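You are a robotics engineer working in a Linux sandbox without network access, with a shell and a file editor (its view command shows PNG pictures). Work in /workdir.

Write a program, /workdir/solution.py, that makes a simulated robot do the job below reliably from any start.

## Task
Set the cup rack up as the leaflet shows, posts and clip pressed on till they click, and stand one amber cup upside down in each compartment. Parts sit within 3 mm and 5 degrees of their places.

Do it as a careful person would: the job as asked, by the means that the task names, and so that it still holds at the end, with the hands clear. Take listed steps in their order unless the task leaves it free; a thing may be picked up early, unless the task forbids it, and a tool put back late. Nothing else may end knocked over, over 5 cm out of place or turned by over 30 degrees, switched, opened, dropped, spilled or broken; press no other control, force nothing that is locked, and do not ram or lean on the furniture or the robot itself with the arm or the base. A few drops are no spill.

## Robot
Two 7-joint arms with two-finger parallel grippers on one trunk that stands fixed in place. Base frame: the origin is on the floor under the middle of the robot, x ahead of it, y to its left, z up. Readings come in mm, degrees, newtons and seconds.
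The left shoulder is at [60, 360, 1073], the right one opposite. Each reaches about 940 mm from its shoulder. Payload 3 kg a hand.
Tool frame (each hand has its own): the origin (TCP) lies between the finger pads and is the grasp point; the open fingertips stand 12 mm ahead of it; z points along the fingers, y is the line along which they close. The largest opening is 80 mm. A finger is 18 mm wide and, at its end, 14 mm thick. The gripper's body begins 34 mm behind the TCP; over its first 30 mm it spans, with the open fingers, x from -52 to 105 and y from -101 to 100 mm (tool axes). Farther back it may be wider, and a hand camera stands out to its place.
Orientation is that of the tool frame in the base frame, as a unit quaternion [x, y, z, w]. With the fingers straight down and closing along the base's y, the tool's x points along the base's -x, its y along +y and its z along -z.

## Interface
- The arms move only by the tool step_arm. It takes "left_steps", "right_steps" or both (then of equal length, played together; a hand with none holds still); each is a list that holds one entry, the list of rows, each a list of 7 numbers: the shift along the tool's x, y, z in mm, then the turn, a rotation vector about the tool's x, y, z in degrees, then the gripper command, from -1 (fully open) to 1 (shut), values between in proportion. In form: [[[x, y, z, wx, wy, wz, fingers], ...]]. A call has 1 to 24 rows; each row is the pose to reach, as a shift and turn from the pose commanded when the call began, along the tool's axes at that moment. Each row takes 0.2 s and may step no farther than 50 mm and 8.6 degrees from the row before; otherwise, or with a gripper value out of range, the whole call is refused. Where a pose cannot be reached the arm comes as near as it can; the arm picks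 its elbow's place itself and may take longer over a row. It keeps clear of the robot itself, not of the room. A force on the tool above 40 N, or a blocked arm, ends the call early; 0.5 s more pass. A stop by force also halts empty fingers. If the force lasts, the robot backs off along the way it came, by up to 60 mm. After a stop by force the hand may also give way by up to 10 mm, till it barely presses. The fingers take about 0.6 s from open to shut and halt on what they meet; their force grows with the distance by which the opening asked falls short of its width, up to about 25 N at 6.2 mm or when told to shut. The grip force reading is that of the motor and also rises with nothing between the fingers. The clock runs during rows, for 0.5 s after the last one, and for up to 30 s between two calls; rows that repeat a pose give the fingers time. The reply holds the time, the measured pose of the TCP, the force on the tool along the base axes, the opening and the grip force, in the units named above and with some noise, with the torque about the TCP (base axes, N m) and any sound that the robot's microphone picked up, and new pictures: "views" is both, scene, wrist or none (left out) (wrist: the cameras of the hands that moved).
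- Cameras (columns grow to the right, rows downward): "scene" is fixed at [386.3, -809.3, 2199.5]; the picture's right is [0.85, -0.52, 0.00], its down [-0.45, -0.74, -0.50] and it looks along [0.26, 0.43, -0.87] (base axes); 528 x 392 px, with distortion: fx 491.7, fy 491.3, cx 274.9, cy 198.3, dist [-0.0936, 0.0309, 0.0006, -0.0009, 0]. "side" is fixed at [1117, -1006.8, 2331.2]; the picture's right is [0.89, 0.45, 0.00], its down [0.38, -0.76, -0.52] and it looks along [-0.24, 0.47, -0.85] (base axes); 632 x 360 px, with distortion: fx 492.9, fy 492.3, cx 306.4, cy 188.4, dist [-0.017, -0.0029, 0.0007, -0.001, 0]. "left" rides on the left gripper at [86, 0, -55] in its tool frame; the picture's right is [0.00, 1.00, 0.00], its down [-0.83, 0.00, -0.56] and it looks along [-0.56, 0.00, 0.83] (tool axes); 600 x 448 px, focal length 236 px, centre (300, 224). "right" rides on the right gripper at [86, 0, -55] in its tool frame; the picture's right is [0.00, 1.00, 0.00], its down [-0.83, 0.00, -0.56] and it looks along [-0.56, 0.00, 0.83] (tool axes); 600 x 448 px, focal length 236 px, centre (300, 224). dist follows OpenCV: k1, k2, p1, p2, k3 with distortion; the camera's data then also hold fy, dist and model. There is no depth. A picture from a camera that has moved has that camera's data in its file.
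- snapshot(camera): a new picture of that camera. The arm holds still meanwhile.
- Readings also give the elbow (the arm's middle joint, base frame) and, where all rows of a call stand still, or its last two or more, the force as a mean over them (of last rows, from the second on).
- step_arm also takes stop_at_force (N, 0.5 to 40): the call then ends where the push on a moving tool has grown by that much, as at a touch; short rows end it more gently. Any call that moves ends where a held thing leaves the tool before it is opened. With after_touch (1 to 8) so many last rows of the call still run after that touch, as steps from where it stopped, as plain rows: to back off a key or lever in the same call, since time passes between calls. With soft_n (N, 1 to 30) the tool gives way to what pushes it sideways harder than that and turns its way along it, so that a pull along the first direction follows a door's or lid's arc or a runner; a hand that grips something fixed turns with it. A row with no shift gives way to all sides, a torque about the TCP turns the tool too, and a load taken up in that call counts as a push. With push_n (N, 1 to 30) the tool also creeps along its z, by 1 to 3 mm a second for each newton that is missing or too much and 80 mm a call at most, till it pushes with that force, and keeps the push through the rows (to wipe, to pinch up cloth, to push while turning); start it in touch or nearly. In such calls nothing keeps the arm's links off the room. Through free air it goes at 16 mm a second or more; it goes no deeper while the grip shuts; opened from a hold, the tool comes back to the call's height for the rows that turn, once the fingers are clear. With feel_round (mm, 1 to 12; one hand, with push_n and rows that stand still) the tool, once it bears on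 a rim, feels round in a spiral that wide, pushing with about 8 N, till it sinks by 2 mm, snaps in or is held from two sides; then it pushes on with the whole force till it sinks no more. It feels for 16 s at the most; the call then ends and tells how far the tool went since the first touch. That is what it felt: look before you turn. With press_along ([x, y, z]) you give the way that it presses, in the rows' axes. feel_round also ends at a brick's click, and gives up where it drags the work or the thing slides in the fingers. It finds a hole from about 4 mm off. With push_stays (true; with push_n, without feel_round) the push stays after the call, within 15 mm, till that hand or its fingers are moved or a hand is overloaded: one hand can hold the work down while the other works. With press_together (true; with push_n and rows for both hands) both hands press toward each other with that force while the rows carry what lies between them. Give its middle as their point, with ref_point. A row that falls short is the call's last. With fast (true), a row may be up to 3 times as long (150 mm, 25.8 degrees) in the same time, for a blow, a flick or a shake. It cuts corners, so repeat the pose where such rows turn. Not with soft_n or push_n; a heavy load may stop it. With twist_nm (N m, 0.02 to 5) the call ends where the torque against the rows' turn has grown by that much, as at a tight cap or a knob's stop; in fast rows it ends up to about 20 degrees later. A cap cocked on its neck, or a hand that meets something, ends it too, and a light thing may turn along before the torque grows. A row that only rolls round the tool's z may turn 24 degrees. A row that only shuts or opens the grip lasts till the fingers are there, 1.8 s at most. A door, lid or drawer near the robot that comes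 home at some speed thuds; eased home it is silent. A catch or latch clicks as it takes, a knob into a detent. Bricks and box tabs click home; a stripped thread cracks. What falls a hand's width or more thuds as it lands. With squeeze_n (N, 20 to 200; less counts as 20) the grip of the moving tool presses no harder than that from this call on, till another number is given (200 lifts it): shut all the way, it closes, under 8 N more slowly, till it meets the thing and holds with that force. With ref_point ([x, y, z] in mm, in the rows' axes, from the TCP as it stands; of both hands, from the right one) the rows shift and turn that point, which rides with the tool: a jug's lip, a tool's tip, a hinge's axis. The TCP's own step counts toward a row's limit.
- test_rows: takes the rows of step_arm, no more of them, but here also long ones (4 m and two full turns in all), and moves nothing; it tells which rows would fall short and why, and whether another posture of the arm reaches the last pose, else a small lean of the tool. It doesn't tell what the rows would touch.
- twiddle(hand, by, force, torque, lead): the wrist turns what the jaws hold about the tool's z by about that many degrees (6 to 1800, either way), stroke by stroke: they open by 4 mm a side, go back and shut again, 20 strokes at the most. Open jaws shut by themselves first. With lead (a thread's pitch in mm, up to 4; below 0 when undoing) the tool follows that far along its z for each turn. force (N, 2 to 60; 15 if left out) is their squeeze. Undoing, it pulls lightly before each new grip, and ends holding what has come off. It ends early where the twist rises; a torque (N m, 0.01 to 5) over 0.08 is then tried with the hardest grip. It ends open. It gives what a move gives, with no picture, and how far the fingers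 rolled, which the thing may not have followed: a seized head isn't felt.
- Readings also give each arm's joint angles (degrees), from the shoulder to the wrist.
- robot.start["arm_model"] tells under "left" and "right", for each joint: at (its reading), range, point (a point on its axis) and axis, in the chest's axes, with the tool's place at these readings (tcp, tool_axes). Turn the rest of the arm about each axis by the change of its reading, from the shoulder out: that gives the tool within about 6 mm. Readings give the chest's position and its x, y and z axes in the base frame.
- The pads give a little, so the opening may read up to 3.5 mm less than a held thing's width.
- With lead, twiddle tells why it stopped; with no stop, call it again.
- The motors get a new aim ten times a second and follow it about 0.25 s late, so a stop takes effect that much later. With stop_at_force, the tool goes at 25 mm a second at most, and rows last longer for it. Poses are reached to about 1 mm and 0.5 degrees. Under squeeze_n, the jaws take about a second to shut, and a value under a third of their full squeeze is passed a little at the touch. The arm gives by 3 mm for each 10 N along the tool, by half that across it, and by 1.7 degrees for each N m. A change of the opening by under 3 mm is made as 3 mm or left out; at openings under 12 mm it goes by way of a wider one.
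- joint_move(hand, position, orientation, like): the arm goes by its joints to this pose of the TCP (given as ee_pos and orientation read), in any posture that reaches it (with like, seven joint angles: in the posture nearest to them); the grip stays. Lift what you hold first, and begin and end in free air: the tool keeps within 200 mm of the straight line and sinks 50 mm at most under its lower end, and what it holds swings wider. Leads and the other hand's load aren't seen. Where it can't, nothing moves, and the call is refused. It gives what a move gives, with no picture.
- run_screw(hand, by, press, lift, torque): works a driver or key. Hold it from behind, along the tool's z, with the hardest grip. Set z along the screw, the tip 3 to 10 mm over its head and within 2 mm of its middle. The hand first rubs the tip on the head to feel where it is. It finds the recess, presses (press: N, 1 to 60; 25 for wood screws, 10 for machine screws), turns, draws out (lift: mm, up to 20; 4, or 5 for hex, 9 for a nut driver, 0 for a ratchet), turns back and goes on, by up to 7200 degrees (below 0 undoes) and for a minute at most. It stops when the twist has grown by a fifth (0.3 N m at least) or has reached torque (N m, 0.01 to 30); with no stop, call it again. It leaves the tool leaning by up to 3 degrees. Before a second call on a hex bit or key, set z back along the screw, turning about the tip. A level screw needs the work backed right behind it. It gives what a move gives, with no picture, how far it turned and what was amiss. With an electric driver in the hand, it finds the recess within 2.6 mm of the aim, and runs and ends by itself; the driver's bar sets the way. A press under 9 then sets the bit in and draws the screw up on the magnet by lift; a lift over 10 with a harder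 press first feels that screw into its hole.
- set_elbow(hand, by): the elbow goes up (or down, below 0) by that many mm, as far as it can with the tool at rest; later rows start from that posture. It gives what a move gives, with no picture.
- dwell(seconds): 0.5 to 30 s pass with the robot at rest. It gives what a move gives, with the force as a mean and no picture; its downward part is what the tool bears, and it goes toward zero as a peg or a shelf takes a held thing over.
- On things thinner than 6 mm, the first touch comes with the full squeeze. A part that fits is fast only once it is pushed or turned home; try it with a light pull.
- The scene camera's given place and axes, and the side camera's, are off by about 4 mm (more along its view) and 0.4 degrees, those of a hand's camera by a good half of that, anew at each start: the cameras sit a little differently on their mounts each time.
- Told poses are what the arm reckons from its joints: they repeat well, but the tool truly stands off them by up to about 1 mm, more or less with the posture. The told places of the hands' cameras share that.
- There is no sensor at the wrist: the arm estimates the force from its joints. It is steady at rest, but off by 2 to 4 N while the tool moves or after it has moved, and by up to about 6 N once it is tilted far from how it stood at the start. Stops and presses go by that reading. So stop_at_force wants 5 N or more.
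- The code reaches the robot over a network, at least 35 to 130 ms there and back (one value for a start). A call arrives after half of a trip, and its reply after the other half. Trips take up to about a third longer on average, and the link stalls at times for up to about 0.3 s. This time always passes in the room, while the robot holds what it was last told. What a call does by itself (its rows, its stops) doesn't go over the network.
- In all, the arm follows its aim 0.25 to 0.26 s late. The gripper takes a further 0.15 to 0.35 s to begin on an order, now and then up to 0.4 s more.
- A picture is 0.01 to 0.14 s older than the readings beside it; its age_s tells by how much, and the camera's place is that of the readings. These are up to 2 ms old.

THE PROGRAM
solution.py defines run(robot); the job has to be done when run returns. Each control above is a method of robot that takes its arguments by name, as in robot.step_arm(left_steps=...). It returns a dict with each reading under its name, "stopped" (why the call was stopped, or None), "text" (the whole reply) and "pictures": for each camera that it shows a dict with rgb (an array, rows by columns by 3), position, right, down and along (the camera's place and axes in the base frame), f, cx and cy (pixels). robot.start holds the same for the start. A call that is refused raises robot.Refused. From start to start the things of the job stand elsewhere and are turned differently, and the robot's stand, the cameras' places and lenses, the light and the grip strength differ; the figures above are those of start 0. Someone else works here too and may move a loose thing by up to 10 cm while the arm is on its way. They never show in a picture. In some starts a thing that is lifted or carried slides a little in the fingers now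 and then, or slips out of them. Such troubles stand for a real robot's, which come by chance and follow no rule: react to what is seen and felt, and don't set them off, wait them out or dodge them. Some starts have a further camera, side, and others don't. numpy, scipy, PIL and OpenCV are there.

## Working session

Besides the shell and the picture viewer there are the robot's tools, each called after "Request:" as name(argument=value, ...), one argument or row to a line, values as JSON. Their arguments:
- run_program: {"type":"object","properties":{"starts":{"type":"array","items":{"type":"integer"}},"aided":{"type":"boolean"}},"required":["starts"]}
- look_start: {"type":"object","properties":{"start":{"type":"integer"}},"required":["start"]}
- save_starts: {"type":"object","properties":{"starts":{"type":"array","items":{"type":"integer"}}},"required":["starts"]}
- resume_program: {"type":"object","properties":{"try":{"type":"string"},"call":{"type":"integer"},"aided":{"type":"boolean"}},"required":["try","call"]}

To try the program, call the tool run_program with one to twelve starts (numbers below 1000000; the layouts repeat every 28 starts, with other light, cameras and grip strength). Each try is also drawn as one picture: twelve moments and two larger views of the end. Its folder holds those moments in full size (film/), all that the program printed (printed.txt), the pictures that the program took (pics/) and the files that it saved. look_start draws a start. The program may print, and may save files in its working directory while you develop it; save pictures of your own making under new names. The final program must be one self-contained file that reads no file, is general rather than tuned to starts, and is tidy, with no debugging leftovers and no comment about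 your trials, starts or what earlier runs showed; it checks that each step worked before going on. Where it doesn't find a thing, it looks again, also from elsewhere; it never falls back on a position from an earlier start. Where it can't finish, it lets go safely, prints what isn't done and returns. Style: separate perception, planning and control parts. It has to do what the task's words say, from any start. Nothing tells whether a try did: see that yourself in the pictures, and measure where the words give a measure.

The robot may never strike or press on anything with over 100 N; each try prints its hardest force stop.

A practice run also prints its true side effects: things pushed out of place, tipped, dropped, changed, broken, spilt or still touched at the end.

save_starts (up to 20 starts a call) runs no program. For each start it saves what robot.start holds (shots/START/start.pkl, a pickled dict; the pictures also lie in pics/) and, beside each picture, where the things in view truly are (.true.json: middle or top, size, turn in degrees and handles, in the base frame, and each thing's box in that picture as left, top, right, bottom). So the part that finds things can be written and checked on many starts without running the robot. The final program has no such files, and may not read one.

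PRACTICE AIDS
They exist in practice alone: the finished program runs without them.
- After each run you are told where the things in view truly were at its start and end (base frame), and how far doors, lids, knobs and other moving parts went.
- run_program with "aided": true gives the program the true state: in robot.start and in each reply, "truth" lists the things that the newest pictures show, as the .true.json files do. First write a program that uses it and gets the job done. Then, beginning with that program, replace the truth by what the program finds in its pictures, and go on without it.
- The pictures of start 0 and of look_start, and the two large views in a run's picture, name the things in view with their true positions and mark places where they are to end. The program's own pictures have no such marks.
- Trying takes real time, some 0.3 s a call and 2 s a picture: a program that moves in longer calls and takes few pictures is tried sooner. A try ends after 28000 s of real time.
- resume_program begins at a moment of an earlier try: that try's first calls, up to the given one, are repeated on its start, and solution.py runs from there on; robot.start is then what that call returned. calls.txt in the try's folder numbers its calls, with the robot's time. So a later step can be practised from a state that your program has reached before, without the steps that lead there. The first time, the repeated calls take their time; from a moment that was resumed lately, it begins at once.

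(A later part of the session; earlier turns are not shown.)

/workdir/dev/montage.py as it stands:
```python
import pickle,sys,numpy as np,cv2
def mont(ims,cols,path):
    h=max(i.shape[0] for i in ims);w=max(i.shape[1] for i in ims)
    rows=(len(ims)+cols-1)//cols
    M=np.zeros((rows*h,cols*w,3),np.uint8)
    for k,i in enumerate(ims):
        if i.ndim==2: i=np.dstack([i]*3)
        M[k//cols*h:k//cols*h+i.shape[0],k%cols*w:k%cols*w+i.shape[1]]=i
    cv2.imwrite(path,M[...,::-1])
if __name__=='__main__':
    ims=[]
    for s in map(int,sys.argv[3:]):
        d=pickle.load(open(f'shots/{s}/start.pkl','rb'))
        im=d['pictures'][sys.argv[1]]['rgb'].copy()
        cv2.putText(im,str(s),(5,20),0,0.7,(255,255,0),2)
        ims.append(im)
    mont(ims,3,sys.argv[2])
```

Request:
run_program(
  starts=[102,103,104,105,106,107,108,109,110,111,112,113],
)

```text
start 102: the program ran to its end; ended at 710 s after 360 calls; force stops 0; side effects: none; picture: runs/023_start102/film.png
truly, at the start (base frame, mm): cup rack middle [774.0, -124.0, 771.0], turned -89.0 degrees; long divider middle [749.0, 203.0, 770.0], turned -93.0 degrees; long divider middle [797.0, 200.0, 770.0], turned -93.0 degrees; short divider middle [845.0, 198.0, 770.0], turned -93.0 degrees; short divider middle [893.0, 195.0, 770.0], turned -93.0 degrees; amber cup middle [874.0, -356.0, 796.0], turned -99.0 degrees; amber cup middle [860.0, -439.0, 796.0], turned -99.0 degrees; amber cup middle [847.0, -522.0, 796.0], turned -99.0 degrees; amber cup middle [795.0, -344.0, 796.0], turned -99.0 degrees; amber cup middle [781.0, -426.0, 796.0], turned -99.0 degrees; amber cup middle [768.0, -509.0, 796.0], turned -99.0 degrees; amber cup middle [716.0, -331.0, 796.0], turned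 -99.0 degrees; amber cup middle [702.0, -414.0, 796.0], turned -99.0 degrees; amber cup middle [689.0, -496.0, 796.0], turned -99.0 degrees; stacking post middle [693.0, 318.0, 778.0], turned -93.0 degrees; stacking post middle [691.0, 268.0, 778.0], turned -93.0 degrees
truly, at the end (base frame, mm): cup rack middle [698.0, -100.0, 771.0], turned -90.0 degrees; long divider middle [662.0, -100.0, 768.0], turned -90.0 degrees; long divider middle [735.0, -100.0, 768.0], turned -90.0 degrees; short divider middle [698.0, -143.0, 768.0], turned 180.0 degrees; short divider middle [699.0, -57.0, 768.0], turned 0.0 degrees; amber cup middle [625.0, -186.0, 792.0], turned -84.0 degrees; amber cup middle [625.0, -100.0, 792.0], turned -99.0 degrees; amber cup middle [626.0, -13.0, 792.0], turned -54.0 degrees; amber cup middle [771.0, -101.0, 792.0], turned -99.0 degrees; amber cup middle [698.0, -13.0, 792.0], turned -99.0 degrees; amber cup middle [698.0, -186.0, 792.0], turned -114.0 degrees; amber cup middle [772.0, -13.0, 792.0], turned -100.0 degrees; amber cup middle [771.0, -187.0, 792.0], turned -39.0 degrees; amber cup middle [698.0, -99.0, 792.0], turned -54.0 degrees; stacking post middle [593.0, -224.0, 821.0], turned -135.0 degrees; stacking post middle [593.0, 26.0, 821.0], turned -165.0 degrees
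drawing the rack near: the rack is not where it was
The rack is set up and filled.
calls 360 wall 922

start 103: the program ran to its end; ended at 664 s after 340 calls; force stops 0; side effects: none; picture: runs/023_start103/film.png
truly, at the start (base frame, mm): cup rack middle [757.0, -122.0, 771.0], turned -86.0 degrees; long divider middle [737.0, 187.0, 770.0], turned -87.0 degrees; long divider middle [785.0, 189.0, 770.0], turned -87.0 degrees; short divider middle [833.0, 192.0, 770.0], turned -87.0 degrees; short divider middle [881.0, 194.0, 770.0], turned -87.0 degrees; amber cup middle [856.0, -332.0, 796.0], turned -90.0 degrees; amber cup middle [856.0, -416.0, 796.0], turned -90.0 degrees; amber cup middle [856.0, -500.0, 796.0], turned -90.0 degrees; amber cup middle [776.0, -332.0, 796.0], turned -90.0 degrees; amber cup middle [776.0, -416.0, 796.0], turned -90.0 degrees; amber cup middle [776.0, -500.0, 796.0], turned -90.0 degrees; amber cup middle [696.0, -332.0, 796.0], turned -90.0 degrees; amber cup middle [696.0, -416.0, 796.0], turned -90.0 degrees; amber cup middle [696.0, -500.0, 796.0], turned -90.0 degrees; stacking post middle [669.0, 295.0, 778.0], turned -87.0 degrees; stacking post middle [672.0, 245.0, 778.0], turned -87.0 degrees
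truly, at the end (base frame, mm): cup rack middle [755.0, -123.0, 771.0], turned -89.0 degrees; long divider middle [791.0, -123.0, 768.0], turned -90.0 degrees; long divider middle [719.0, -123.0, 768.0], turned -90.0 degrees; short divider middle [755.0, -166.0, 768.0], turned -180.0 degrees; short divider middle [755.0, -80.0, 768.0], turned 1.0 degrees; amber cup middle [681.0, -37.0, 792.0], turned -60.0 degrees; amber cup middle [682.0, -123.0, 792.0], turned -60.0 degrees; amber cup middle [683.0, -210.0, 792.0], turned -59.0 degrees; amber cup middle [828.0, -35.0, 792.0], turned -89.0 degrees; amber cup middle [829.0, -209.0, 792.0], turned -30.0 degrees; amber cup middle [756.0, -210.0, 792.0], turned -104.0 degrees; amber cup middle [828.0, -123.0, 792.0], turned -89.0 degrees; amber cup middle [755.0, -36.0, 792.0], turned -29.0 degrees; amber cup middle [755.0, -122.0, 792.0], turned -44.0 degrees; stacking post middle [651.0, -249.0, 821.0], turned -135.0 degrees; stacking post middle [649.0, 1.0, 821.0], turned -74.0 degrees
The rack is set up and filled.
calls 340 wall 870

start 104: the program ran to its end; ended at 649 s after 335 calls; force stops 0; side effects: none; picture: runs/023_start104/film.png
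truly, at the start (base frame, mm): cup rack middle [816.0, -117.0, 771.0], turned -88.0 degrees; long divider middle [730.0, 189.0, 770.0], turned -84.0 degrees; long divider middle [778.0, 194.0, 770.0], turned -84.0 degrees; short divider middle [826.0, 199.0, 770.0], turned -84.0 degrees; short divider middle [873.0, 204.0, 770.0], turned -84.0 degrees; amber cup middle [860.0, -335.0, 796.0], turned -94.0 degrees; amber cup middle [854.0, -419.0, 796.0], turned -94.0 degrees; amber cup middle [847.0, -503.0, 796.0], turned -94.0 degrees; amber cup middle [781.0, -329.0, 796.0], turned -94.0 degrees; amber cup middle [774.0, -413.0, 796.0], turned -94.0 degrees; amber cup middle [768.0, -497.0, 796.0], turned -94.0 degrees; amber cup middle [701.0, -323.0, 796.0], turned -94.0 degrees; amber cup middle [694.0, -407.0, 796.0], turned -94.0 degrees; amber cup middle [688.0, -490.0, 796.0], turned -94.0 degrees; stacking post middle [657.0, 295.0, 778.0], turned -84.0 degrees; stacking post middle [662.0, 245.0, 778.0], turned -84.0 degrees
truly, at the end (base frame, mm): cup rack middle [815.0, -125.0, 771.0], turned -90.0 degrees; long divider middle [851.0, -125.0, 768.0], turned -91.0 degrees; long divider middle [779.0, -124.0, 768.0], turned -90.0 degrees; short divider middle [815.0, -168.0, 768.0], turned 180.0 degrees; short divider middle [816.0, -82.0, 768.0], turned 0.0 degrees; amber cup middle [743.0, -38.0, 792.0], turned -65.0 degrees; amber cup middle [742.0, -125.0, 792.0], turned -49.0 degrees; amber cup middle [742.0, -211.0, 792.0], turned -64.0 degrees; amber cup middle [889.0, -39.0, 792.0], turned -95.0 degrees; amber cup middle [888.0, -211.0, 792.0], turned -35.0 degrees; amber cup middle [815.0, -211.0, 792.0], turned -109.0 degrees; amber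 cup middle [889.0, -125.0, 792.0], turned -95.0 degrees; amber cup middle [816.0, -38.0, 792.0], turned -35.0 degrees; amber cup middle [816.0, -125.0, 792.0], turned -49.0 degrees; stacking post middle [709.0, -249.0, 821.0], turned -136.0 degrees; stacking post middle [711.0, 1.0, 821.0], turned -75.0 degrees
The rack is set up and filled.
calls 335 wall 868

start 105: the program ran to its end; ended at 682 s after 355 calls; force stops 0; side effects: none; picture: runs/023_start105/film.png
truly, at the start (base frame, mm): cup rack middle [782.0, -128.0, 771.0], turned -92.0 degrees; long divider middle [760.0, 191.0, 770.0], turned -93.0 degrees; long divider middle [808.0, 188.0, 770.0], turned -93.0 degrees; short divider middle [856.0, 185.0, 770.0], turned -93.0 degrees; short divider middle [904.0, 183.0, 770.0], turned -93.0 degrees; amber cup middle [855.0, -336.0, 796.0], turned -90.0 degrees; amber cup middle [855.0, -420.0, 796.0], turned -90.0 degrees; amber cup middle [855.0, -504.0, 796.0], turned -90.0 degrees; amber cup middle [775.0, -336.0, 796.0], turned -90.0 degrees; amber cup middle [775.0, -420.0, 796.0], turned -90.0 degrees; amber cup middle [775.0, -504.0, 796.0], turned -90.0 degrees; amber cup middle [695.0, -336.0, 796.0], turned -90.0 degrees; amber cup middle [695.0, -420.0, 796.0], turned -90.0 degrees; amber cup middle [695.0, -504.0, 796.0], turned -90.0 degrees; stacking post middle [704.0, 306.0, 778.0], turned -93.0 degrees; stacking post middle [701.0, 256.0, 778.0], turned -93.0 degrees
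truly, at the end (base frame, mm): cup rack middle [781.0, -122.0, 771.0], turned -90.0 degrees; long divider middle [817.0, -122.0, 768.0], turned -90.0 degrees; long divider middle [744.0, -122.0, 768.0], turned -90.0 degrees; short divider middle [780.0, -165.0, 768.0], turned 180.0 degrees; short divider middle [780.0, -79.0, 768.0], turned 0.0 degrees; amber cup middle [708.0, -34.0, 792.0], turned -58.0 degrees; amber cup middle [707.0, -121.0, 792.0], turned -46.0 degrees; amber cup middle [707.0, -208.0, 792.0], turned -60.0 degrees; amber cup middle [854.0, -35.0, 792.0], turned -90.0 degrees; amber cup middle [854.0, -208.0, 792.0], turned -31.0 degrees; amber cup middle [780.0, -209.0, 792.0], turned -105.0 degrees; amber cup middle [854.0, -122.0, 792.0], turned -90.0 degrees; amber cup middle [780.0, -35.0, 792.0], turned -30.0 degrees; amber cup middle [780.0, -122.0, 792.0], turned -45.0 degrees; stacking post middle [675.0, -247.0, 821.0], turned -135.0 degrees; stacking post middle [676.0, 3.0, 821.0], turned -165.0 degrees
far long divider: the rack is not where it was
The rack is set up and filled.
calls 355 wall 909

start 106: the program ran to its end; ended at 659 s after 332 calls; force stops 0; side effects: none; picture: runs/023_start106/film.png
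truly, at the start (base frame, mm): cup rack middle [778.0, -117.0, 771.0], turned -92.0 degrees; long divider middle [741.0, 196.0, 770.0], turned -86.0 degrees; long divider middle [789.0, 199.0, 770.0], turned -86.0 degrees; short divider middle [837.0, 202.0, 770.0], turned -86.0 degrees; short divider middle [885.0, 205.0, 770.0], turned -86.0 degrees; amber cup middle [854.0, -334.0, 796.0], turned -91.0 degrees; amber cup middle [853.0, -418.0, 796.0], turned -91.0 degrees; amber cup middle [852.0, -502.0, 796.0], turned -91.0 degrees; amber cup middle [774.0, -333.0, 796.0], turned -91.0 degrees; amber cup middle [773.0, -417.0, 796.0], turned -91.0 degrees; amber cup middle [772.0, -501.0, 796.0], turned -91.0 degrees; amber cup middle [694.0, -332.0, 796.0], turned -91.0 degrees; amber cup middle [693.0, -416.0, 796.0], turned -91.0 degrees; amber cup middle [692.0, -500.0, 796.0], turned -91.0 degrees; stacking post middle [672.0, 303.0, 778.0], turned -86.0 degrees; stacking post middle [676.0, 254.0, 778.0], turned -86.0 degrees
truly, at the end (base frame, mm): cup rack middle [776.0, -122.0, 771.0], turned -90.0 degrees; long divider middle [740.0, -122.0, 768.0], turned -90.0 degrees; long divider middle [812.0, -122.0, 768.0], turned -90.0 degrees; short divider middle [776.0, -165.0, 768.0], turned 180.0 degrees; short divider middle [776.0, -79.0, 768.0], turned 0.0 degrees; amber cup middle [703.0, -35.0, 792.0], turned -61.0 degrees; amber cup middle [704.0, -122.0, 792.0], turned -46.0 degrees; amber cup middle [702.0, -208.0, 792.0], turned -61.0 degrees; amber cup middle [850.0, -35.0, 792.0], turned -106.0 degrees; amber cup middle [849.0, -209.0, 792.0], turned -31.0 degrees; amber cup middle [776.0, -209.0, 792.0], turned -106.0 degrees; amber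 cup middle [850.0, -122.0, 792.0], turned -91.0 degrees; amber cup middle [777.0, -35.0, 792.0], turned -31.0 degrees; amber cup middle [776.0, -122.0, 792.0], turned -46.0 degrees; stacking post middle [671.0, -247.0, 821.0], turned -135.0 degrees; stacking post middle [671.0, 3.0, 821.0], turned -76.0 degrees
The rack is set up and filled.
calls 332 wall 875

start 107: the program ran to its end; ended at 667 s after 334 calls; force stops 0; side effects: none; picture: runs/023_start107/film.png
truly, at the start (base frame, mm): cup rack middle [790.0, -115.0, 771.0], turned -86.0 degrees; long divider middle [730.0, 218.0, 770.0], turned -90.0 degrees; long divider middle [778.0, 218.0, 770.0], turned -90.0 degrees; short divider middle [826.0, 218.0, 770.0], turned -90.0 degrees; short divider middle [874.0, 217.0, 770.0], turned -90.0 degrees; amber cup middle [855.0, -336.0, 796.0], turned -90.0 degrees; amber cup middle [855.0, -420.0, 796.0], turned -90.0 degrees; amber cup middle [855.0, -504.0, 796.0], turned -90.0 degrees; amber cup middle [775.0, -336.0, 796.0], turned -90.0 degrees; amber cup middle [775.0, -420.0, 796.0], turned -90.0 degrees; amber cup middle [775.0, -504.0, 796.0], turned -90.0 degrees; amber cup middle [695.0, -336.0, 796.0], turned -90.0 degrees; amber cup middle [695.0, -420.0, 796.0], turned -90.0 degrees; amber cup middle [695.0, -504.0, 796.0], turned -90.0 degrees; stacking post middle [668.0, 330.0, 778.0], turned -90.0 degrees; stacking post middle [668.0, 280.0, 778.0], turned -90.0 degrees
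truly, at the end (base frame, mm): cup rack middle [789.0, -123.0, 771.0], turned -91.0 degrees; long divider middle [752.0, -122.0, 768.0], turned -91.0 degrees; long divider middle [825.0, -123.0, 768.0], turned -91.0 degrees; short divider middle [788.0, -166.0, 768.0], turned 179.0 degrees; short divider middle [789.0, -80.0, 768.0], turned -1.0 degrees; amber cup middle [717.0, -35.0, 792.0], turned -61.0 degrees; amber cup middle [715.0, -122.0, 792.0], turned -46.0 degrees; amber cup middle [715.0, -209.0, 792.0], turned -61.0 degrees; amber cup middle [863.0, -37.0, 792.0], turned -90.0 degrees; amber cup middle [861.0, -210.0, 792.0], turned -31.0 degrees; amber cup middle [788.0, -209.0, 792.0], turned -106.0 degrees; amber cup middle [862.0, -123.0, 792.0], turned -91.0 degrees; amber cup middle [789.0, -37.0, 792.0], turned -31.0 degrees; amber cup middle [788.0, -123.0, 792.0], turned -45.0 degrees; stacking post middle [682.0, -247.0, 821.0], turned -136.0 degrees; stacking post middle [685.0, 3.0, 821.0], turned -76.0 degrees
The rack is set up and filled.
calls 334 wall 885

start 108: the program ran to its end; ended at 679 s after 342 calls; force stops 0; side effects: none; picture: runs/023_start108/film.png
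truly, at the start (base frame, mm): cup rack middle [755.0, -126.0, 771.0], turned -93.0 degrees; long divider middle [751.0, 206.0, 770.0], turned -98.0 degrees; long divider middle [798.0, 199.0, 770.0], turned -98.0 degrees; short divider middle [846.0, 192.0, 770.0], turned -98.0 degrees; short divider middle [893.0, 185.0, 770.0], turned -98.0 degrees; amber cup middle [866.0, -342.0, 796.0], turned -95.0 degrees; amber cup middle [858.0, -425.0, 796.0], turned -95.0 degrees; amber cup middle [851.0, -509.0, 796.0], turned -95.0 degrees; amber cup middle [786.0, -334.0, 796.0], turned -95.0 degrees; amber cup middle [779.0, -418.0, 796.0], turned -95.0 degrees; amber cup middle [771.0, -502.0, 796.0], turned -95.0 degrees; amber cup middle [707.0, -327.0, 796.0], turned -95.0 degrees; amber cup middle [699.0, -411.0, 796.0], turned -95.0 degrees; amber cup middle [692.0, -495.0, 796.0], turned -95.0 degrees; stacking post middle [705.0, 325.0, 778.0], turned -98.0 degrees; stacking post middle [698.0, 276.0, 778.0], turned -98.0 degrees
truly, at the end (base frame, mm): cup rack middle [754.0, -130.0, 771.0], turned -91.0 degrees; long divider middle [718.0, -130.0, 768.0], turned -91.0 degrees; long divider middle [791.0, -131.0, 768.0], turned -91.0 degrees; short divider middle [753.0, -174.0, 768.0], turned 179.0 degrees; short divider middle [756.0, -88.0, 768.0], turned 179.0 degrees; amber cup middle [681.0, -129.0, 792.0], turned -81.0 degrees; amber cup middle [683.0, -42.0, 792.0], turned -51.0 degrees; amber cup middle [681.0, -215.0, 792.0], turned -66.0 degrees; amber cup middle [828.0, -131.0, 792.0], turned -96.0 degrees; amber cup middle [826.0, -218.0, 792.0], turned -36.0 degrees; amber cup middle [752.0, -217.0, 792.0], turned -110.0 degrees;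 amber cup middle [829.0, -46.0, 792.0], turned -111.0 degrees; amber cup middle [756.0, -45.0, 792.0], turned -96.0 degrees; amber cup middle [754.0, -130.0, 792.0], turned -51.0 degrees; stacking post middle [647.0, -253.0, 821.0], turned -151.0 degrees; stacking post middle [652.0, -3.0, 821.0], turned -167.0 degrees
The rack is set up and filled.
calls 342 wall 911

start 109: the program ran to its end; ended at 671 s after 347 calls; force stops 0; side effects: none; picture: runs/023_start109/film.png
truly, at the start (base frame, mm): cup rack middle [818.0, -126.0, 771.0], turned -82.0 degrees; long divider middle [742.0, 209.0, 770.0], turned -98.0 degrees; long divider middle [789.0, 202.0, 770.0], turned -98.0 degrees; short divider middle [837.0, 196.0, 770.0], turned -98.0 degrees; short divider middle [884.0, 189.0, 770.0], turned -98.0 degrees; amber cup middle [855.0, -336.0, 796.0], turned -90.0 degrees; amber cup middle [855.0, -420.0, 796.0], turned -90.0 degrees; amber cup middle [855.0, -504.0, 796.0], turned -90.0 degrees; amber cup middle [775.0, -336.0, 796.0], turned -90.0 degrees; amber cup middle [775.0, -420.0, 796.0], turned -90.0 degrees; amber cup middle [775.0, -504.0, 796.0], turned -90.0 degrees; amber cup middle [695.0, -336.0, 796.0], turned -90.0 degrees; amber cup middle [695.0, -420.0, 796.0], turned -90.0 degrees; amber cup middle [695.0, -504.0, 796.0], turned -90.0 degrees; stacking post middle [696.0, 329.0, 778.0], turned -98.0 degrees; stacking post middle [689.0, 279.0, 778.0], turned -98.0 degrees
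truly, at the end (base frame, mm): cup rack middle [816.0, -125.0, 771.0], turned -90.0 degrees; long divider middle [780.0, -125.0, 768.0], turned -90.0 degrees; long divider middle [853.0, -125.0, 768.0], turned -90.0 degrees; short divider middle [816.0, -168.0, 768.0], turned 180.0 degrees; short divider middle [817.0, -82.0, 768.0], turned 180.0 degrees; amber cup middle [744.0, -38.0, 792.0], turned -60.0 degrees; amber cup middle [743.0, -124.0, 792.0], turned -45.0 degrees; amber cup middle [743.0, -211.0, 792.0], turned -60.0 degrees; amber cup middle [891.0, -39.0, 792.0], turned -90.0 degrees; amber cup middle [890.0, -211.0, 792.0], turned -61.0 degrees; amber cup middle [816.0, -211.0, 792.0], turned -105.0 degrees; amber cup middle [890.0, -125.0, 792.0], turned -90.0 degrees; amber cup middle [817.0, -38.0, 792.0], turned -30.0 degrees; amber cup middle [818.0, -125.0, 792.0], turned -45.0 degrees; stacking post middle [711.0, -249.0, 821.0], turned -150.0 degrees; stacking post middle [712.0, 1.0, 821.0], turned -165.0 degrees
The rack is set up and filled.
calls 347 wall 881

start 110: the program ran to its end; ended at 683 s after 349 calls; force stops 0; side effects: none; picture: runs/023_start110/film.png
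truly, at the start (base frame, mm): cup rack middle [760.0, -134.0, 771.0], turned -92.0 degrees; long divider middle [763.0, 205.0, 770.0], turned -98.0 degrees; long divider middle [810.0, 198.0, 770.0], turned -98.0 degrees; short divider middle [858.0, 192.0, 770.0], turned -98.0 degrees; short divider middle [905.0, 185.0, 770.0], turned -98.0 degrees; amber cup middle [851.0, -338.0, 796.0], turned -89.0 degrees; amber cup middle [853.0, -422.0, 796.0], turned -89.0 degrees; amber cup middle [855.0, -506.0, 796.0], turned -89.0 degrees; amber cup middle [771.0, -340.0, 796.0], turned -89.0 degrees; amber cup middle [773.0, -424.0, 796.0], turned -89.0 degrees; amber cup middle [775.0, -508.0, 796.0], turned -89.0 degrees; amber cup middle [691.0, -341.0, 796.0], turned -89.0 degrees; amber cup middle [693.0, -425.0, 796.0], turned -89.0 degrees; amber cup middle [695.0, -509.0, 796.0], turned -89.0 degrees; stacking post middle [716.0, 324.0, 778.0], turned -98.0 degrees; stacking post middle [710.0, 274.0, 778.0], turned -98.0 degrees
truly, at the end (base frame, mm): cup rack middle [758.0, -122.0, 771.0], turned -91.0 degrees; long divider middle [722.0, -121.0, 768.0], turned -91.0 degrees; long divider middle [795.0, -122.0, 768.0], turned -91.0 degrees; short divider middle [759.0, -165.0, 768.0], turned 179.0 degrees; short divider middle [759.0, -79.0, 768.0], turned 180.0 degrees; amber cup middle [686.0, -35.0, 792.0], turned -60.0 degrees; amber cup middle [685.0, -122.0, 792.0], turned -46.0 degrees; amber cup middle [684.0, -208.0, 792.0], turned -60.0 degrees; amber cup middle [833.0, -36.0, 792.0], turned -89.0 degrees; amber cup middle [830.0, -209.0, 792.0], turned -30.0 degrees; amber cup middle [757.0, -209.0, 792.0], turned -105.0 degrees; amber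 cup middle [832.0, -123.0, 792.0], turned -75.0 degrees; amber cup middle [759.0, -35.0, 792.0], turned -30.0 degrees; amber cup middle [759.0, -122.0, 792.0], turned -45.0 degrees; stacking post middle [652.0, -246.0, 821.0], turned -150.0 degrees; stacking post middle [655.0, 4.0, 821.0], turned -166.0 degrees
near right post: the rack is not where it was
The rack is set up and filled.
calls 349 wall 905

start 111: the program ran to its end; ended at 777 s after 381 calls; force stops 0; side effects: none; picture: runs/023_start111/film.png
truly, at the start (base frame, mm): cup rack middle [824.0, -120.0, 771.0], turned -91.0 degrees; long divider middle [769.0, 192.0, 770.0], turned -95.0 degrees; long divider middle [817.0, 188.0, 770.0], turned -95.0 degrees; short divider middle [864.0, 183.0, 770.0], turned -95.0 degrees; short divider middle [912.0, 179.0, 770.0], turned -95.0 degrees; amber cup middle [851.0, -336.0, 796.0], turned -88.0 degrees; amber cup middle [854.0, -420.0, 796.0], turned -88.0 degrees; amber cup middle [858.0, -504.0, 796.0], turned -88.0 degrees; amber cup middle [771.0, -339.0, 796.0], turned -88.0 degrees; amber cup middle [775.0, -423.0, 796.0], turned -88.0 degrees; amber cup middle [778.0, -507.0, 796.0], turned -88.0 degrees; amber cup middle [691.0, -342.0, 796.0], turned -88.0 degrees; amber cup middle [695.0, -426.0, 796.0], turned -88.0 degrees; amber cup middle [698.0, -510.0, 796.0], turned -88.0 degrees; stacking post middle [717.0, 309.0, 778.0], turned -95.0 degrees; stacking post middle [712.0, 259.0, 778.0], turned -95.0 degrees
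truly, at the end (base frame, mm): cup rack middle [822.0, -124.0, 771.0], turned -90.0 degrees; long divider middle [786.0, -123.0, 768.0], turned -90.0 degrees; long divider middle [858.0, -124.0, 768.0], turned -90.0 degrees; short divider middle [821.0, -166.0, 768.0], turned 180.0 degrees; short divider middle [822.0, -80.0, 768.0], turned 0.0 degrees; amber cup middle [749.0, -36.0, 792.0], turned -58.0 degrees; amber cup middle [749.0, -123.0, 792.0], turned -44.0 degrees; amber cup middle [748.0, -210.0, 792.0], turned -33.0 degrees; amber cup middle [897.0, -38.0, 792.0], turned -44.0 degrees; amber cup middle [895.0, -210.0, 792.0], turned -58.0 degrees; amber cup middle [822.0, -210.0, 792.0], turned -72.0 degrees; amber cup middle [895.0, -124.0, 792.0], turned -85.0 degrees; amber cup middle [822.0, -37.0, 792.0], turned -23.0 degrees; amber cup middle [821.0, -124.0, 792.0], turned -60.0 degrees; stacking post middle [716.0, -248.0, 821.0], turned -136.0 degrees; stacking post middle [717.0, 2.0, 821.0], turned -165.0 degrees
middle right cup: the load slipped in the right hand
near right cup: the load slipped in the right hand
The rack is set up and filled.
calls 381 wall 1006

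start 112: the program ran to its end; ended at 651 s after 337 calls; force stops 0; side effects: none; picture: runs/023_start112/film.png
truly, at the start (base frame, mm): cup rack middle [769.0, -125.0, 771.0], turned -96.0 degrees; long divider middle [739.0, 183.0, 770.0], turned -91.0 degrees; long divider middle [787.0, 183.0, 770.0], turned -91.0 degrees; short divider middle [835.0, 182.0, 770.0], turned -91.0 degrees; short divider middle [883.0, 181.0, 770.0], turned -91.0 degrees; amber cup middle [855.0, -336.0, 796.0], turned -90.0 degrees; amber cup middle [855.0, -420.0, 796.0], turned -90.0 degrees; amber cup middle [855.0, -504.0, 796.0], turned -90.0 degrees; amber cup middle [775.0, -336.0, 796.0], turned -90.0 degrees; amber cup middle [775.0, -420.0, 796.0], turned -90.0 degrees; amber cup middle [775.0, -504.0, 796.0], turned -90.0 degrees; amber cup middle [695.0, -336.0, 796.0], turned -90.0 degrees; amber cup middle [695.0, -420.0, 796.0], turned -90.0 degrees; amber cup middle [695.0, -504.0, 796.0], turned -90.0 degrees; stacking post middle [679.0, 296.0, 778.0], turned -91.0 degrees; stacking post middle [678.0, 246.0, 778.0], turned -91.0 degrees
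truly, at the end (base frame, mm): cup rack middle [767.0, -122.0, 771.0], turned -90.0 degrees; long divider middle [804.0, -122.0, 768.0], turned -90.0 degrees; long divider middle [731.0, -122.0, 768.0], turned -90.0 degrees; short divider middle [767.0, -165.0, 768.0], turned -180.0 degrees; short divider middle [767.0, -79.0, 768.0], turned 0.0 degrees; amber cup middle [693.0, -36.0, 792.0], turned -60.0 degrees; amber cup middle [695.0, -123.0, 792.0], turned -45.0 degrees; amber cup middle [695.0, -210.0, 792.0], turned -60.0 degrees; amber cup middle [840.0, -35.0, 792.0], turned -105.0 degrees; amber cup middle [841.0, -209.0, 792.0], turned -30.0 degrees; amber cup middle [769.0, -209.0, 792.0], turned -105.0 degrees; amber cup middle [841.0, -122.0, 792.0], turned -90.0 degrees; amber cup middle [767.0, -36.0, 792.0], turned -30.0 degrees; amber cup middle [767.0, -122.0, 792.0], turned -45.0 degrees; stacking post middle [663.0, -248.0, 821.0], turned -135.0 degrees; stacking post middle [662.0, 2.0, 821.0], turned -75.0 degrees
The rack is set up and filled.
calls 337 wall 853

start 113: the program ran to its end; ended at 803 s after 355 calls; force stops 0; side effects: none; picture: runs/023_start113/film.png
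truly, at the start (base frame, mm): cup rack middle [799.0, -142.0, 771.0], turned -90.0 degrees; long divider middle [767.0, 209.0, 770.0], turned -106.0 degrees; long divider middle [813.0, 196.0, 770.0], turned -106.0 degrees; short divider middle [860.0, 183.0, 770.0], turned -106.0 degrees; short divider middle [906.0, 170.0, 770.0], turned -106.0 degrees; amber cup middle [855.0, -336.0, 796.0], turned -90.0 degrees; amber cup middle [855.0, -420.0, 796.0], turned -90.0 degrees; amber cup middle [855.0, -504.0, 796.0], turned -90.0 degrees; amber cup middle [775.0, -336.0, 796.0], turned -90.0 degrees; amber cup middle [775.0, -420.0, 796.0], turned -90.0 degrees; amber cup middle [775.0, -504.0, 796.0], turned -90.0 degrees; amber cup middle [695.0, -336.0, 796.0], turned -90.0 degrees; amber cup middle [695.0, -420.0, 796.0], turned -90.0 degrees; amber cup middle [695.0, -504.0, 796.0], turned -90.0 degrees; stacking post middle [739.0, 334.0, 778.0], turned -106.0 degrees; stacking post middle [725.0, 286.0, 778.0], turned -106.0 degrees
truly, at the end (base frame, mm): cup rack middle [843.0, -124.0, 771.0], turned -90.0 degrees; long divider middle [806.0, -123.0, 768.0], turned -90.0 degrees; long divider middle [879.0, -123.0, 768.0], turned -90.0 degrees; short divider middle [843.0, -166.0, 768.0], turned -180.0 degrees; short divider middle [889.0, 47.0, 750.0], turned -172.0 degrees; amber cup middle [855.0, -336.0, 796.0], turned -90.0 degrees; amber cup middle [855.0, -420.0, 796.0], turned -90.0 degrees; amber cup middle [855.0, -504.0, 796.0], turned -90.0 degrees; amber cup middle [775.0, -336.0, 796.0], turned -90.0 degrees; amber cup middle [775.0, -420.0, 796.0], turned -90.0 degrees; amber cup middle [775.0, -504.0, 796.0], turned -90.0 degrees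; amber cup middle [695.0, -336.0, 796.0], turned -90.0 degrees; amber cup middle [695.0, -420.0, 796.0], turned -90.0 degrees; amber cup middle [695.0, -504.0, 796.0], turned -90.0 degrees; stacking post middle [741.0, 335.0, 778.0], turned -107.0 degrees; stacking post middle [726.0, 288.0, 778.0], turned -107.0 degrees
left short divider: the load slipped in the left hand
left short divider: no short divider is in sight and within reach
left short divider: no short divider is in sight and within reach
left short divider: the load slipped in the left hand
left short divider: no short divider is in sight and within reach
left short divider: no short divider is in sight and within reach
sliding the rack back: there is no room to push the rack
sliding the rack back: there is no room to push the rack
sliding the rack back: there is no room to push the rack
sliding the rack back: there is no room to push the rack
sliding the rack back: there is no room to push the rack
sliding the rack back: there is no room to push the rack
Not done: sliding the rack back; left short divider; far right post; far left post; near left post; near right post; clip; far left cup; far middle cup; far right cup; middle left cup; middle middle cup; middle right cup; near left cup; near middle cup; near right cup
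calls 355 wall 1023
```

```bash
cd /workdir/dev; cp -r src old/src_023; cat score.py | head -30; grep -n "TROUBLE\|FOUND\|rescue\|^==" ../runs/023_start113/log.txt | cut -c1-170 | head -40
```

```text
"""true final offsets in the rack frame, from the last views of a run"""
from lib import *
def tpose(t): return upright(*t['centre'][:2],t['foot_top_z'][0],(t['yaw']+180)%180-90)
NM={'long divider':LONG_DIVIDER,'short divider':SHORT_DIVIDER,'amber cup':CUP,'stacking post':POST}
for d in sorted(glob.glob(f'/workdir/runs/{int(sys.argv[1]):03d}_*'),key=lambda d:int(d.split('start')[1])):
    run=(int(sys.argv[1]),int(d.split('start')[1]));L=logof(run);n=int(re.findall(r'#(\d+) look',L)[-1]);v=rv(run,n);T=v.d['truth'] or [];out=''
    rk=[t for t in T if t['name']=='cup rack']
    if rk:
        R=upright(*tpose(rk[0])[:3,3],float(re.findall(r'ok rack \[.*?\] (\S+)',L)[-1]));e={}
        for t in T:
            if t['name'] in NM: e.setdefault(t['name'][-3:],[]).append(min(np.linalg.norm((R@s.place-tpose(t))[:3,3]) for s in SEATS if s.shape is NM[t['name']]))
        out=' '.join(f'{k}:{len(x)}/{max(x):.1f}' for k,x in e.items())
    print(run[1],out,'snaps',L.count('HEARD snap'),'thuds',L.count('HEARD thud'),'troubles',L.count('TROUBLE'),'Fmax',max(abs(float(x)) for m in re.findall(r' F \[(.*?)\]',L) for x in m.split()))
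1:== finding the rack and the tray
35:== drawing the rack near
47:== drawing the tray near
67:== far long divider
99:== near long divider
125:== right short divider
151:== left short divider
153:TROUBLE the load slipped in the left hand
154:== looking again
215:   FOUND short divider [105, 107, 110, 112] [804.1  72.2 748.1] t89 true
217:   rescue none cpu 1.83
229:   rescue none cpu 1.48
231:TROUBLE no short divider is in sight and within reach
233:== looking again
274:== drawing the rack near
286:   rescue none cpu 1.72
298:   rescue none cpu 1.52
300:TROUBLE no short divider is in sight and within reach
302:== looking again
343:== drawing the rack near
355:   rescue left [780.3  66.2 762.5] lean 1.42 w 44.0 21 (0, 0, -28) cpu 1.48
363:TROUBLE the load slipped in the left hand
364:== looking again
425:   FOUND short divider [191, 193, 196, 198] [798.5  82.6 748.8] t89 true
427:== drawing the rack near
439:   rescue none cpu 1.87
451:   rescue none cpu 1.57
453:TROUBLE no short divider is in sight and within reach
455:== looking again
509:   FOUND short divider [228, 230, 233, 235] [799.4  85.6 748.9] t90 true
511:== drawing the rack near
523:   rescue none cpu 1.94
535:   rescue none cpu 1.57
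537:TROUBLE no short divider is in sight and within reach
539:== looking again
578:== sliding the tray back
591:== sliding the rack back
592:TROUBLE there is no room to push the rack
593:== looking again
651:   FOUND short divider [286, 288, 291, 293] [888.4  45.6 747.4] t90 true
```

View /workdir/runs/023_start113/film.png

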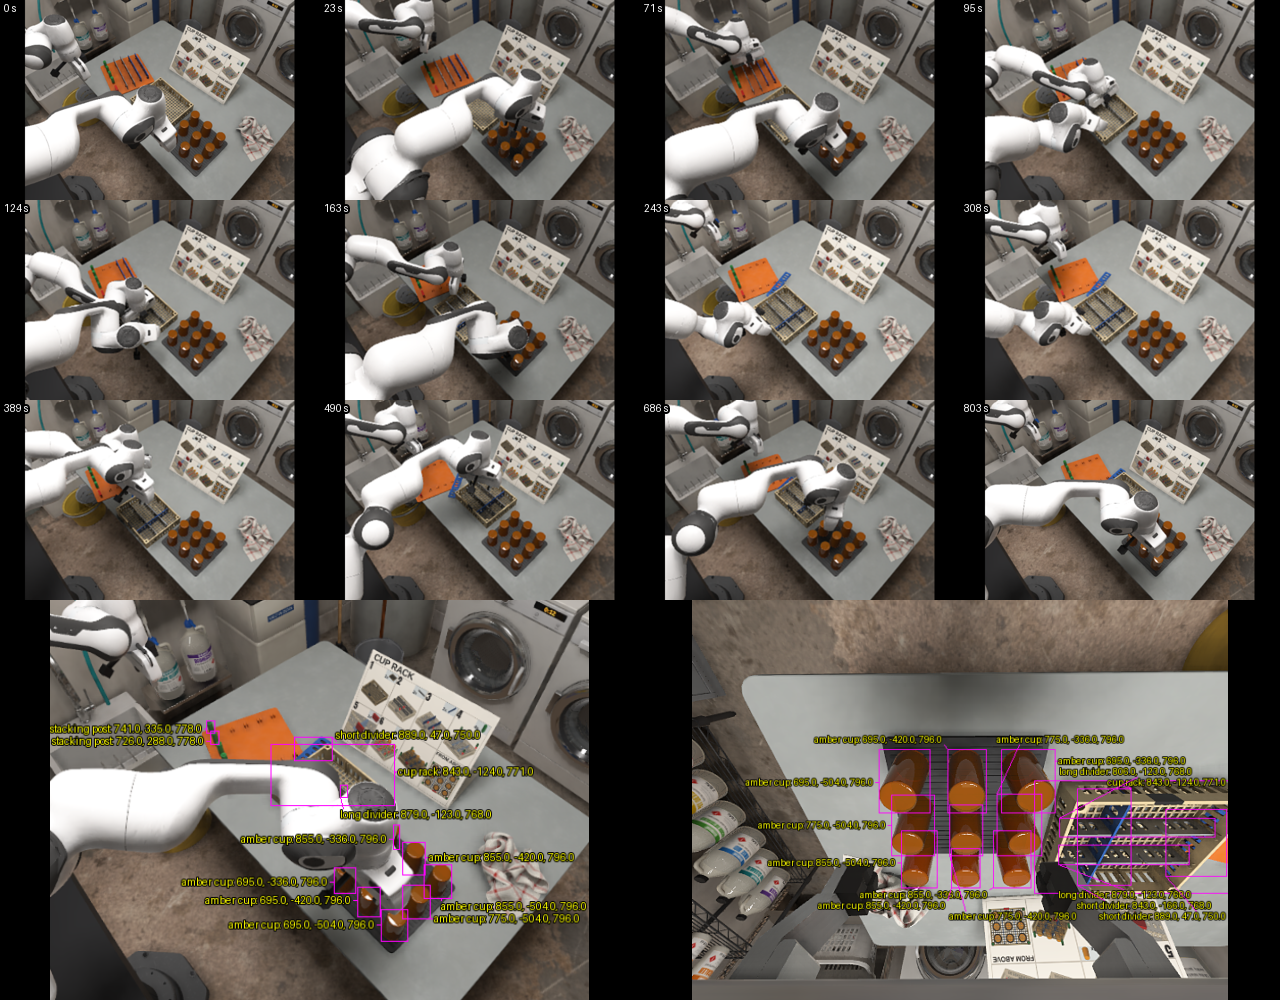

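```bash
cd /workdir/dev; sed -n '148,158p;355,372p' ../runs/023_start113/log.txt | cut -c1-170; sed -n 30,60p lib.py | cut -c1-220
```

```text
#84 t171 w241 lower_fingers/feel L [822.3 195.  785.8] g 19.2 F [ 0.1 -0.8  0.9] j 18 67 -11  
#85 t172 w244 grip/open L [822.2 195.  785.8] g 3.5 F [ 0.1 -1.3  1. ] j 18 67 -11  
#86 t174 w246 fetch/rise L [822.8 194.9 811.3] g 3.5 F [ 0.6 -2.8 -1.3] j 18 64 -11  
== left short divider
#87 t177 w250 attempt/go L [754.9  49.1 854. ] g 0.0 F [ 1.3 -0.8 -0.6] j 27 54 -5  12 (left hand): the held thing left the tool
TROUBLE the load slipped in the left hand
== looking again
#88 t178 w251 back_off/open L [754.8  49.1 854. ] g 0.0 F [ 0.7 -1.  -0.7] j 27 54 -5  
#89 t180 w252 back_off/open L [754.8  49.1 854. ] g 11.9 F [ 0.9 -1.  -0.5] j 27 54 -5  
#90 t181 w253 back_off/rise L [754.7  48.8 905.5] g 11.9 F [ 1.7 -1.  -0.7] j 27 50 -5  
#91 t184 w256 clear_way/park L [640.4 430.3 999.9] g 11.9 F [ 1.  -2.   0.8] j 2 10 -9  
   rescue left [780.3  66.2 762.5] lean 1.42 w 44.0 21 (0, 0, -28) cpu 1.48
#169 t371 w472 take/go L [781.3  66.1 812.5] g 64.8 F [ 0.6 -0.6  1.1] j 27 64 -9  
#170 look L fetch/take
    ok tray [718.8 221.8 738.4] -16.0 d [-0.3 -1.8 -1.7  0.5  0.3  0.1] s 0.37 472 c 1.0 0.39
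    ok short divider [809.8  51.3 748.5] -74.3 d [-0.3  1.6 -0.9 -0.  -0.  -0.2] s 0.58 340 c 1.0 0.9
#171 t375 w476 lower_fingers/feel L [782.1  65.9 758.8] g 64.8 F [-0.4 -0.7  2.8] j 26 71 -8  
#172 t376 w479 grip/open L [780.9  64.8 758.7] g 43.0 F [1.1 0.4 3.9] j 27 70 -9  
#173 t378 w482 fetch/rise L [781.5  64.5 780.1] g 10.1 F [ 0.6 -1.7  1.6] j 27 67 -9  5 (left hand): the held thing left the tool
TROUBLE the load slipped in the left hand
== looking again
#174 t379 w483 back_off/open L [781.5  64.4 780.1] g 0.0 F [ 0.6 -1.4  1.2] j 27 67 -9  
#175 t380 w484 back_off/open L [781.5  64.5 780.1] g 11.9 F [ 0.7 -1.3  1.4] j 27 67 -9  
#176 t382 w485 back_off/rise R [ 582.6 -123.2  905.9] g 16.8 F [-0.7 -1.5 -2.5] j 35 17 -11  
#177 t385 w486 back_off/rise L [781.3  64.9 905.7] g 11.9 F [ 1.4 -1.   0.9] j 28 56 -9  
#178 t389 w489 stand_by/go R [ 639.1 -132.8  993.1] g 80.1 F [ 0.  -0.5 -1.2] j 73 42 -67  
#179 look R review_carrier/overviews
#180 t392 w491 stand_by/go R [ 672.3 -175.2  992.9] g 80.1 F [-1.6 -0.1 -1.9] j 67 40 -61  
#181 look R review_carrier/overviews
    rise,pk,sl=sg.profiles(x,reach)
    bend = np.minimum(rise[:, :-2] - 2 * rise[:, 1:-1] + rise[:, 2:], -1e-6)
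    fr = np.clip(0.5 * (rise[:, :-2] - rise[:, 2:]) / bend, -0.5, 0.5)
    found = (np.arange(1, rise.shape[1] - 1) + fr) * .5 - reach
    w=pk[:,1:-1]*np.exp(-.5*(found/1.5)**2);b=w.argmax(1);r=np.arange(len(b))
    return found[r,b],w[r,b]
SH={s.name:s for s in (RACK,TRAY,POST,CLIP,CUP,*DIVIDERS)}
def rdir(run): return glob.glob(f'/workdir/runs/{run:03d}_*')[0] if isinstance(run,int) else f'/workdir/runs/{run[0]:03d}_start{run[1]}'
def rv(run,n):
    d=pickle.load(open(f'{rdir(run)}/views/{n:03d}.pkl','rb'))
    T=d['told'];p=dict(rgb=cv2.imdecode(d['raw'],1),position=T[:3,3],right=T[:3,0],down=T[:3,1],along=T[:3,2],f=d['f'],cx=300,cy=224)
    v=View(p,d['side'],d['hands'],d['mount'],d['gains']);v.things=[(SH[a],b) for a,b in d['things']];v.n=n;v.d=d;return v
def orth(v,O,A,B,ar,br,s,grid=10,label=None):
    a=np.arange(ar[0],ar[1],1/s);b=np.arange(br[1],br[0],-1/s)
    X=np.array(O)+a[None,:,None]*np.array(A)+b[:,None,None]*np.array(B)
    uv=v.project(X).astype(np.float32)
    im=cv2.remap(v.raw,uv[...,0],uv[...,1],cv2.INTER_CUBIC);ov=im.copy()
    if grid:
        for g in range(int(np.ceil(ar[0]/grid))*grid,int(ar[1]),grid):
            x=int(round((g-ar[0])*s));cv2.line(ov,(x,0),(x,9999),(0,255,255),1);cv2.putText(im,str(g),(x+1,10),0,0.35,(255,0,255),1)
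        for g in range(int(np.ceil(br[0]/grid))*grid,int(br[1]),grid):
            y=int(round((br[1]-g)*s));cv2.line(ov,(0,y),(9999,y),(0,255,255),1);cv2.putText(im,str(g),(1,y-1),0,0.35,(255,0,255),1)
        im=cv2.addWeighted(im,0.8,ov,0.2,0)
    if label is not None: cv2.putText(im,str(label),(3,im.shape[0]-4),0,0.45,(255,255,0),1)
    return im
def facing(v,O,ar,br,s,grid=10):
    d=unit((np.array(O)-v.eye)*[1,1,0]);return orth(v,O,np.cross(d,UP),UP,ar,br,s,grid,getattr(v,'n',''))
def anchored(v,ref,members=None):
    """move the view's camera so that the rack it sees lies at ref"""
    r0=v.things[0][1];mem=members or alone(RACK)
    P,f=fit_pose([v],mem,r0,(4,4,3,.5,.5,2),(4,4,0,0,0,1.5),v.things[1:])
```

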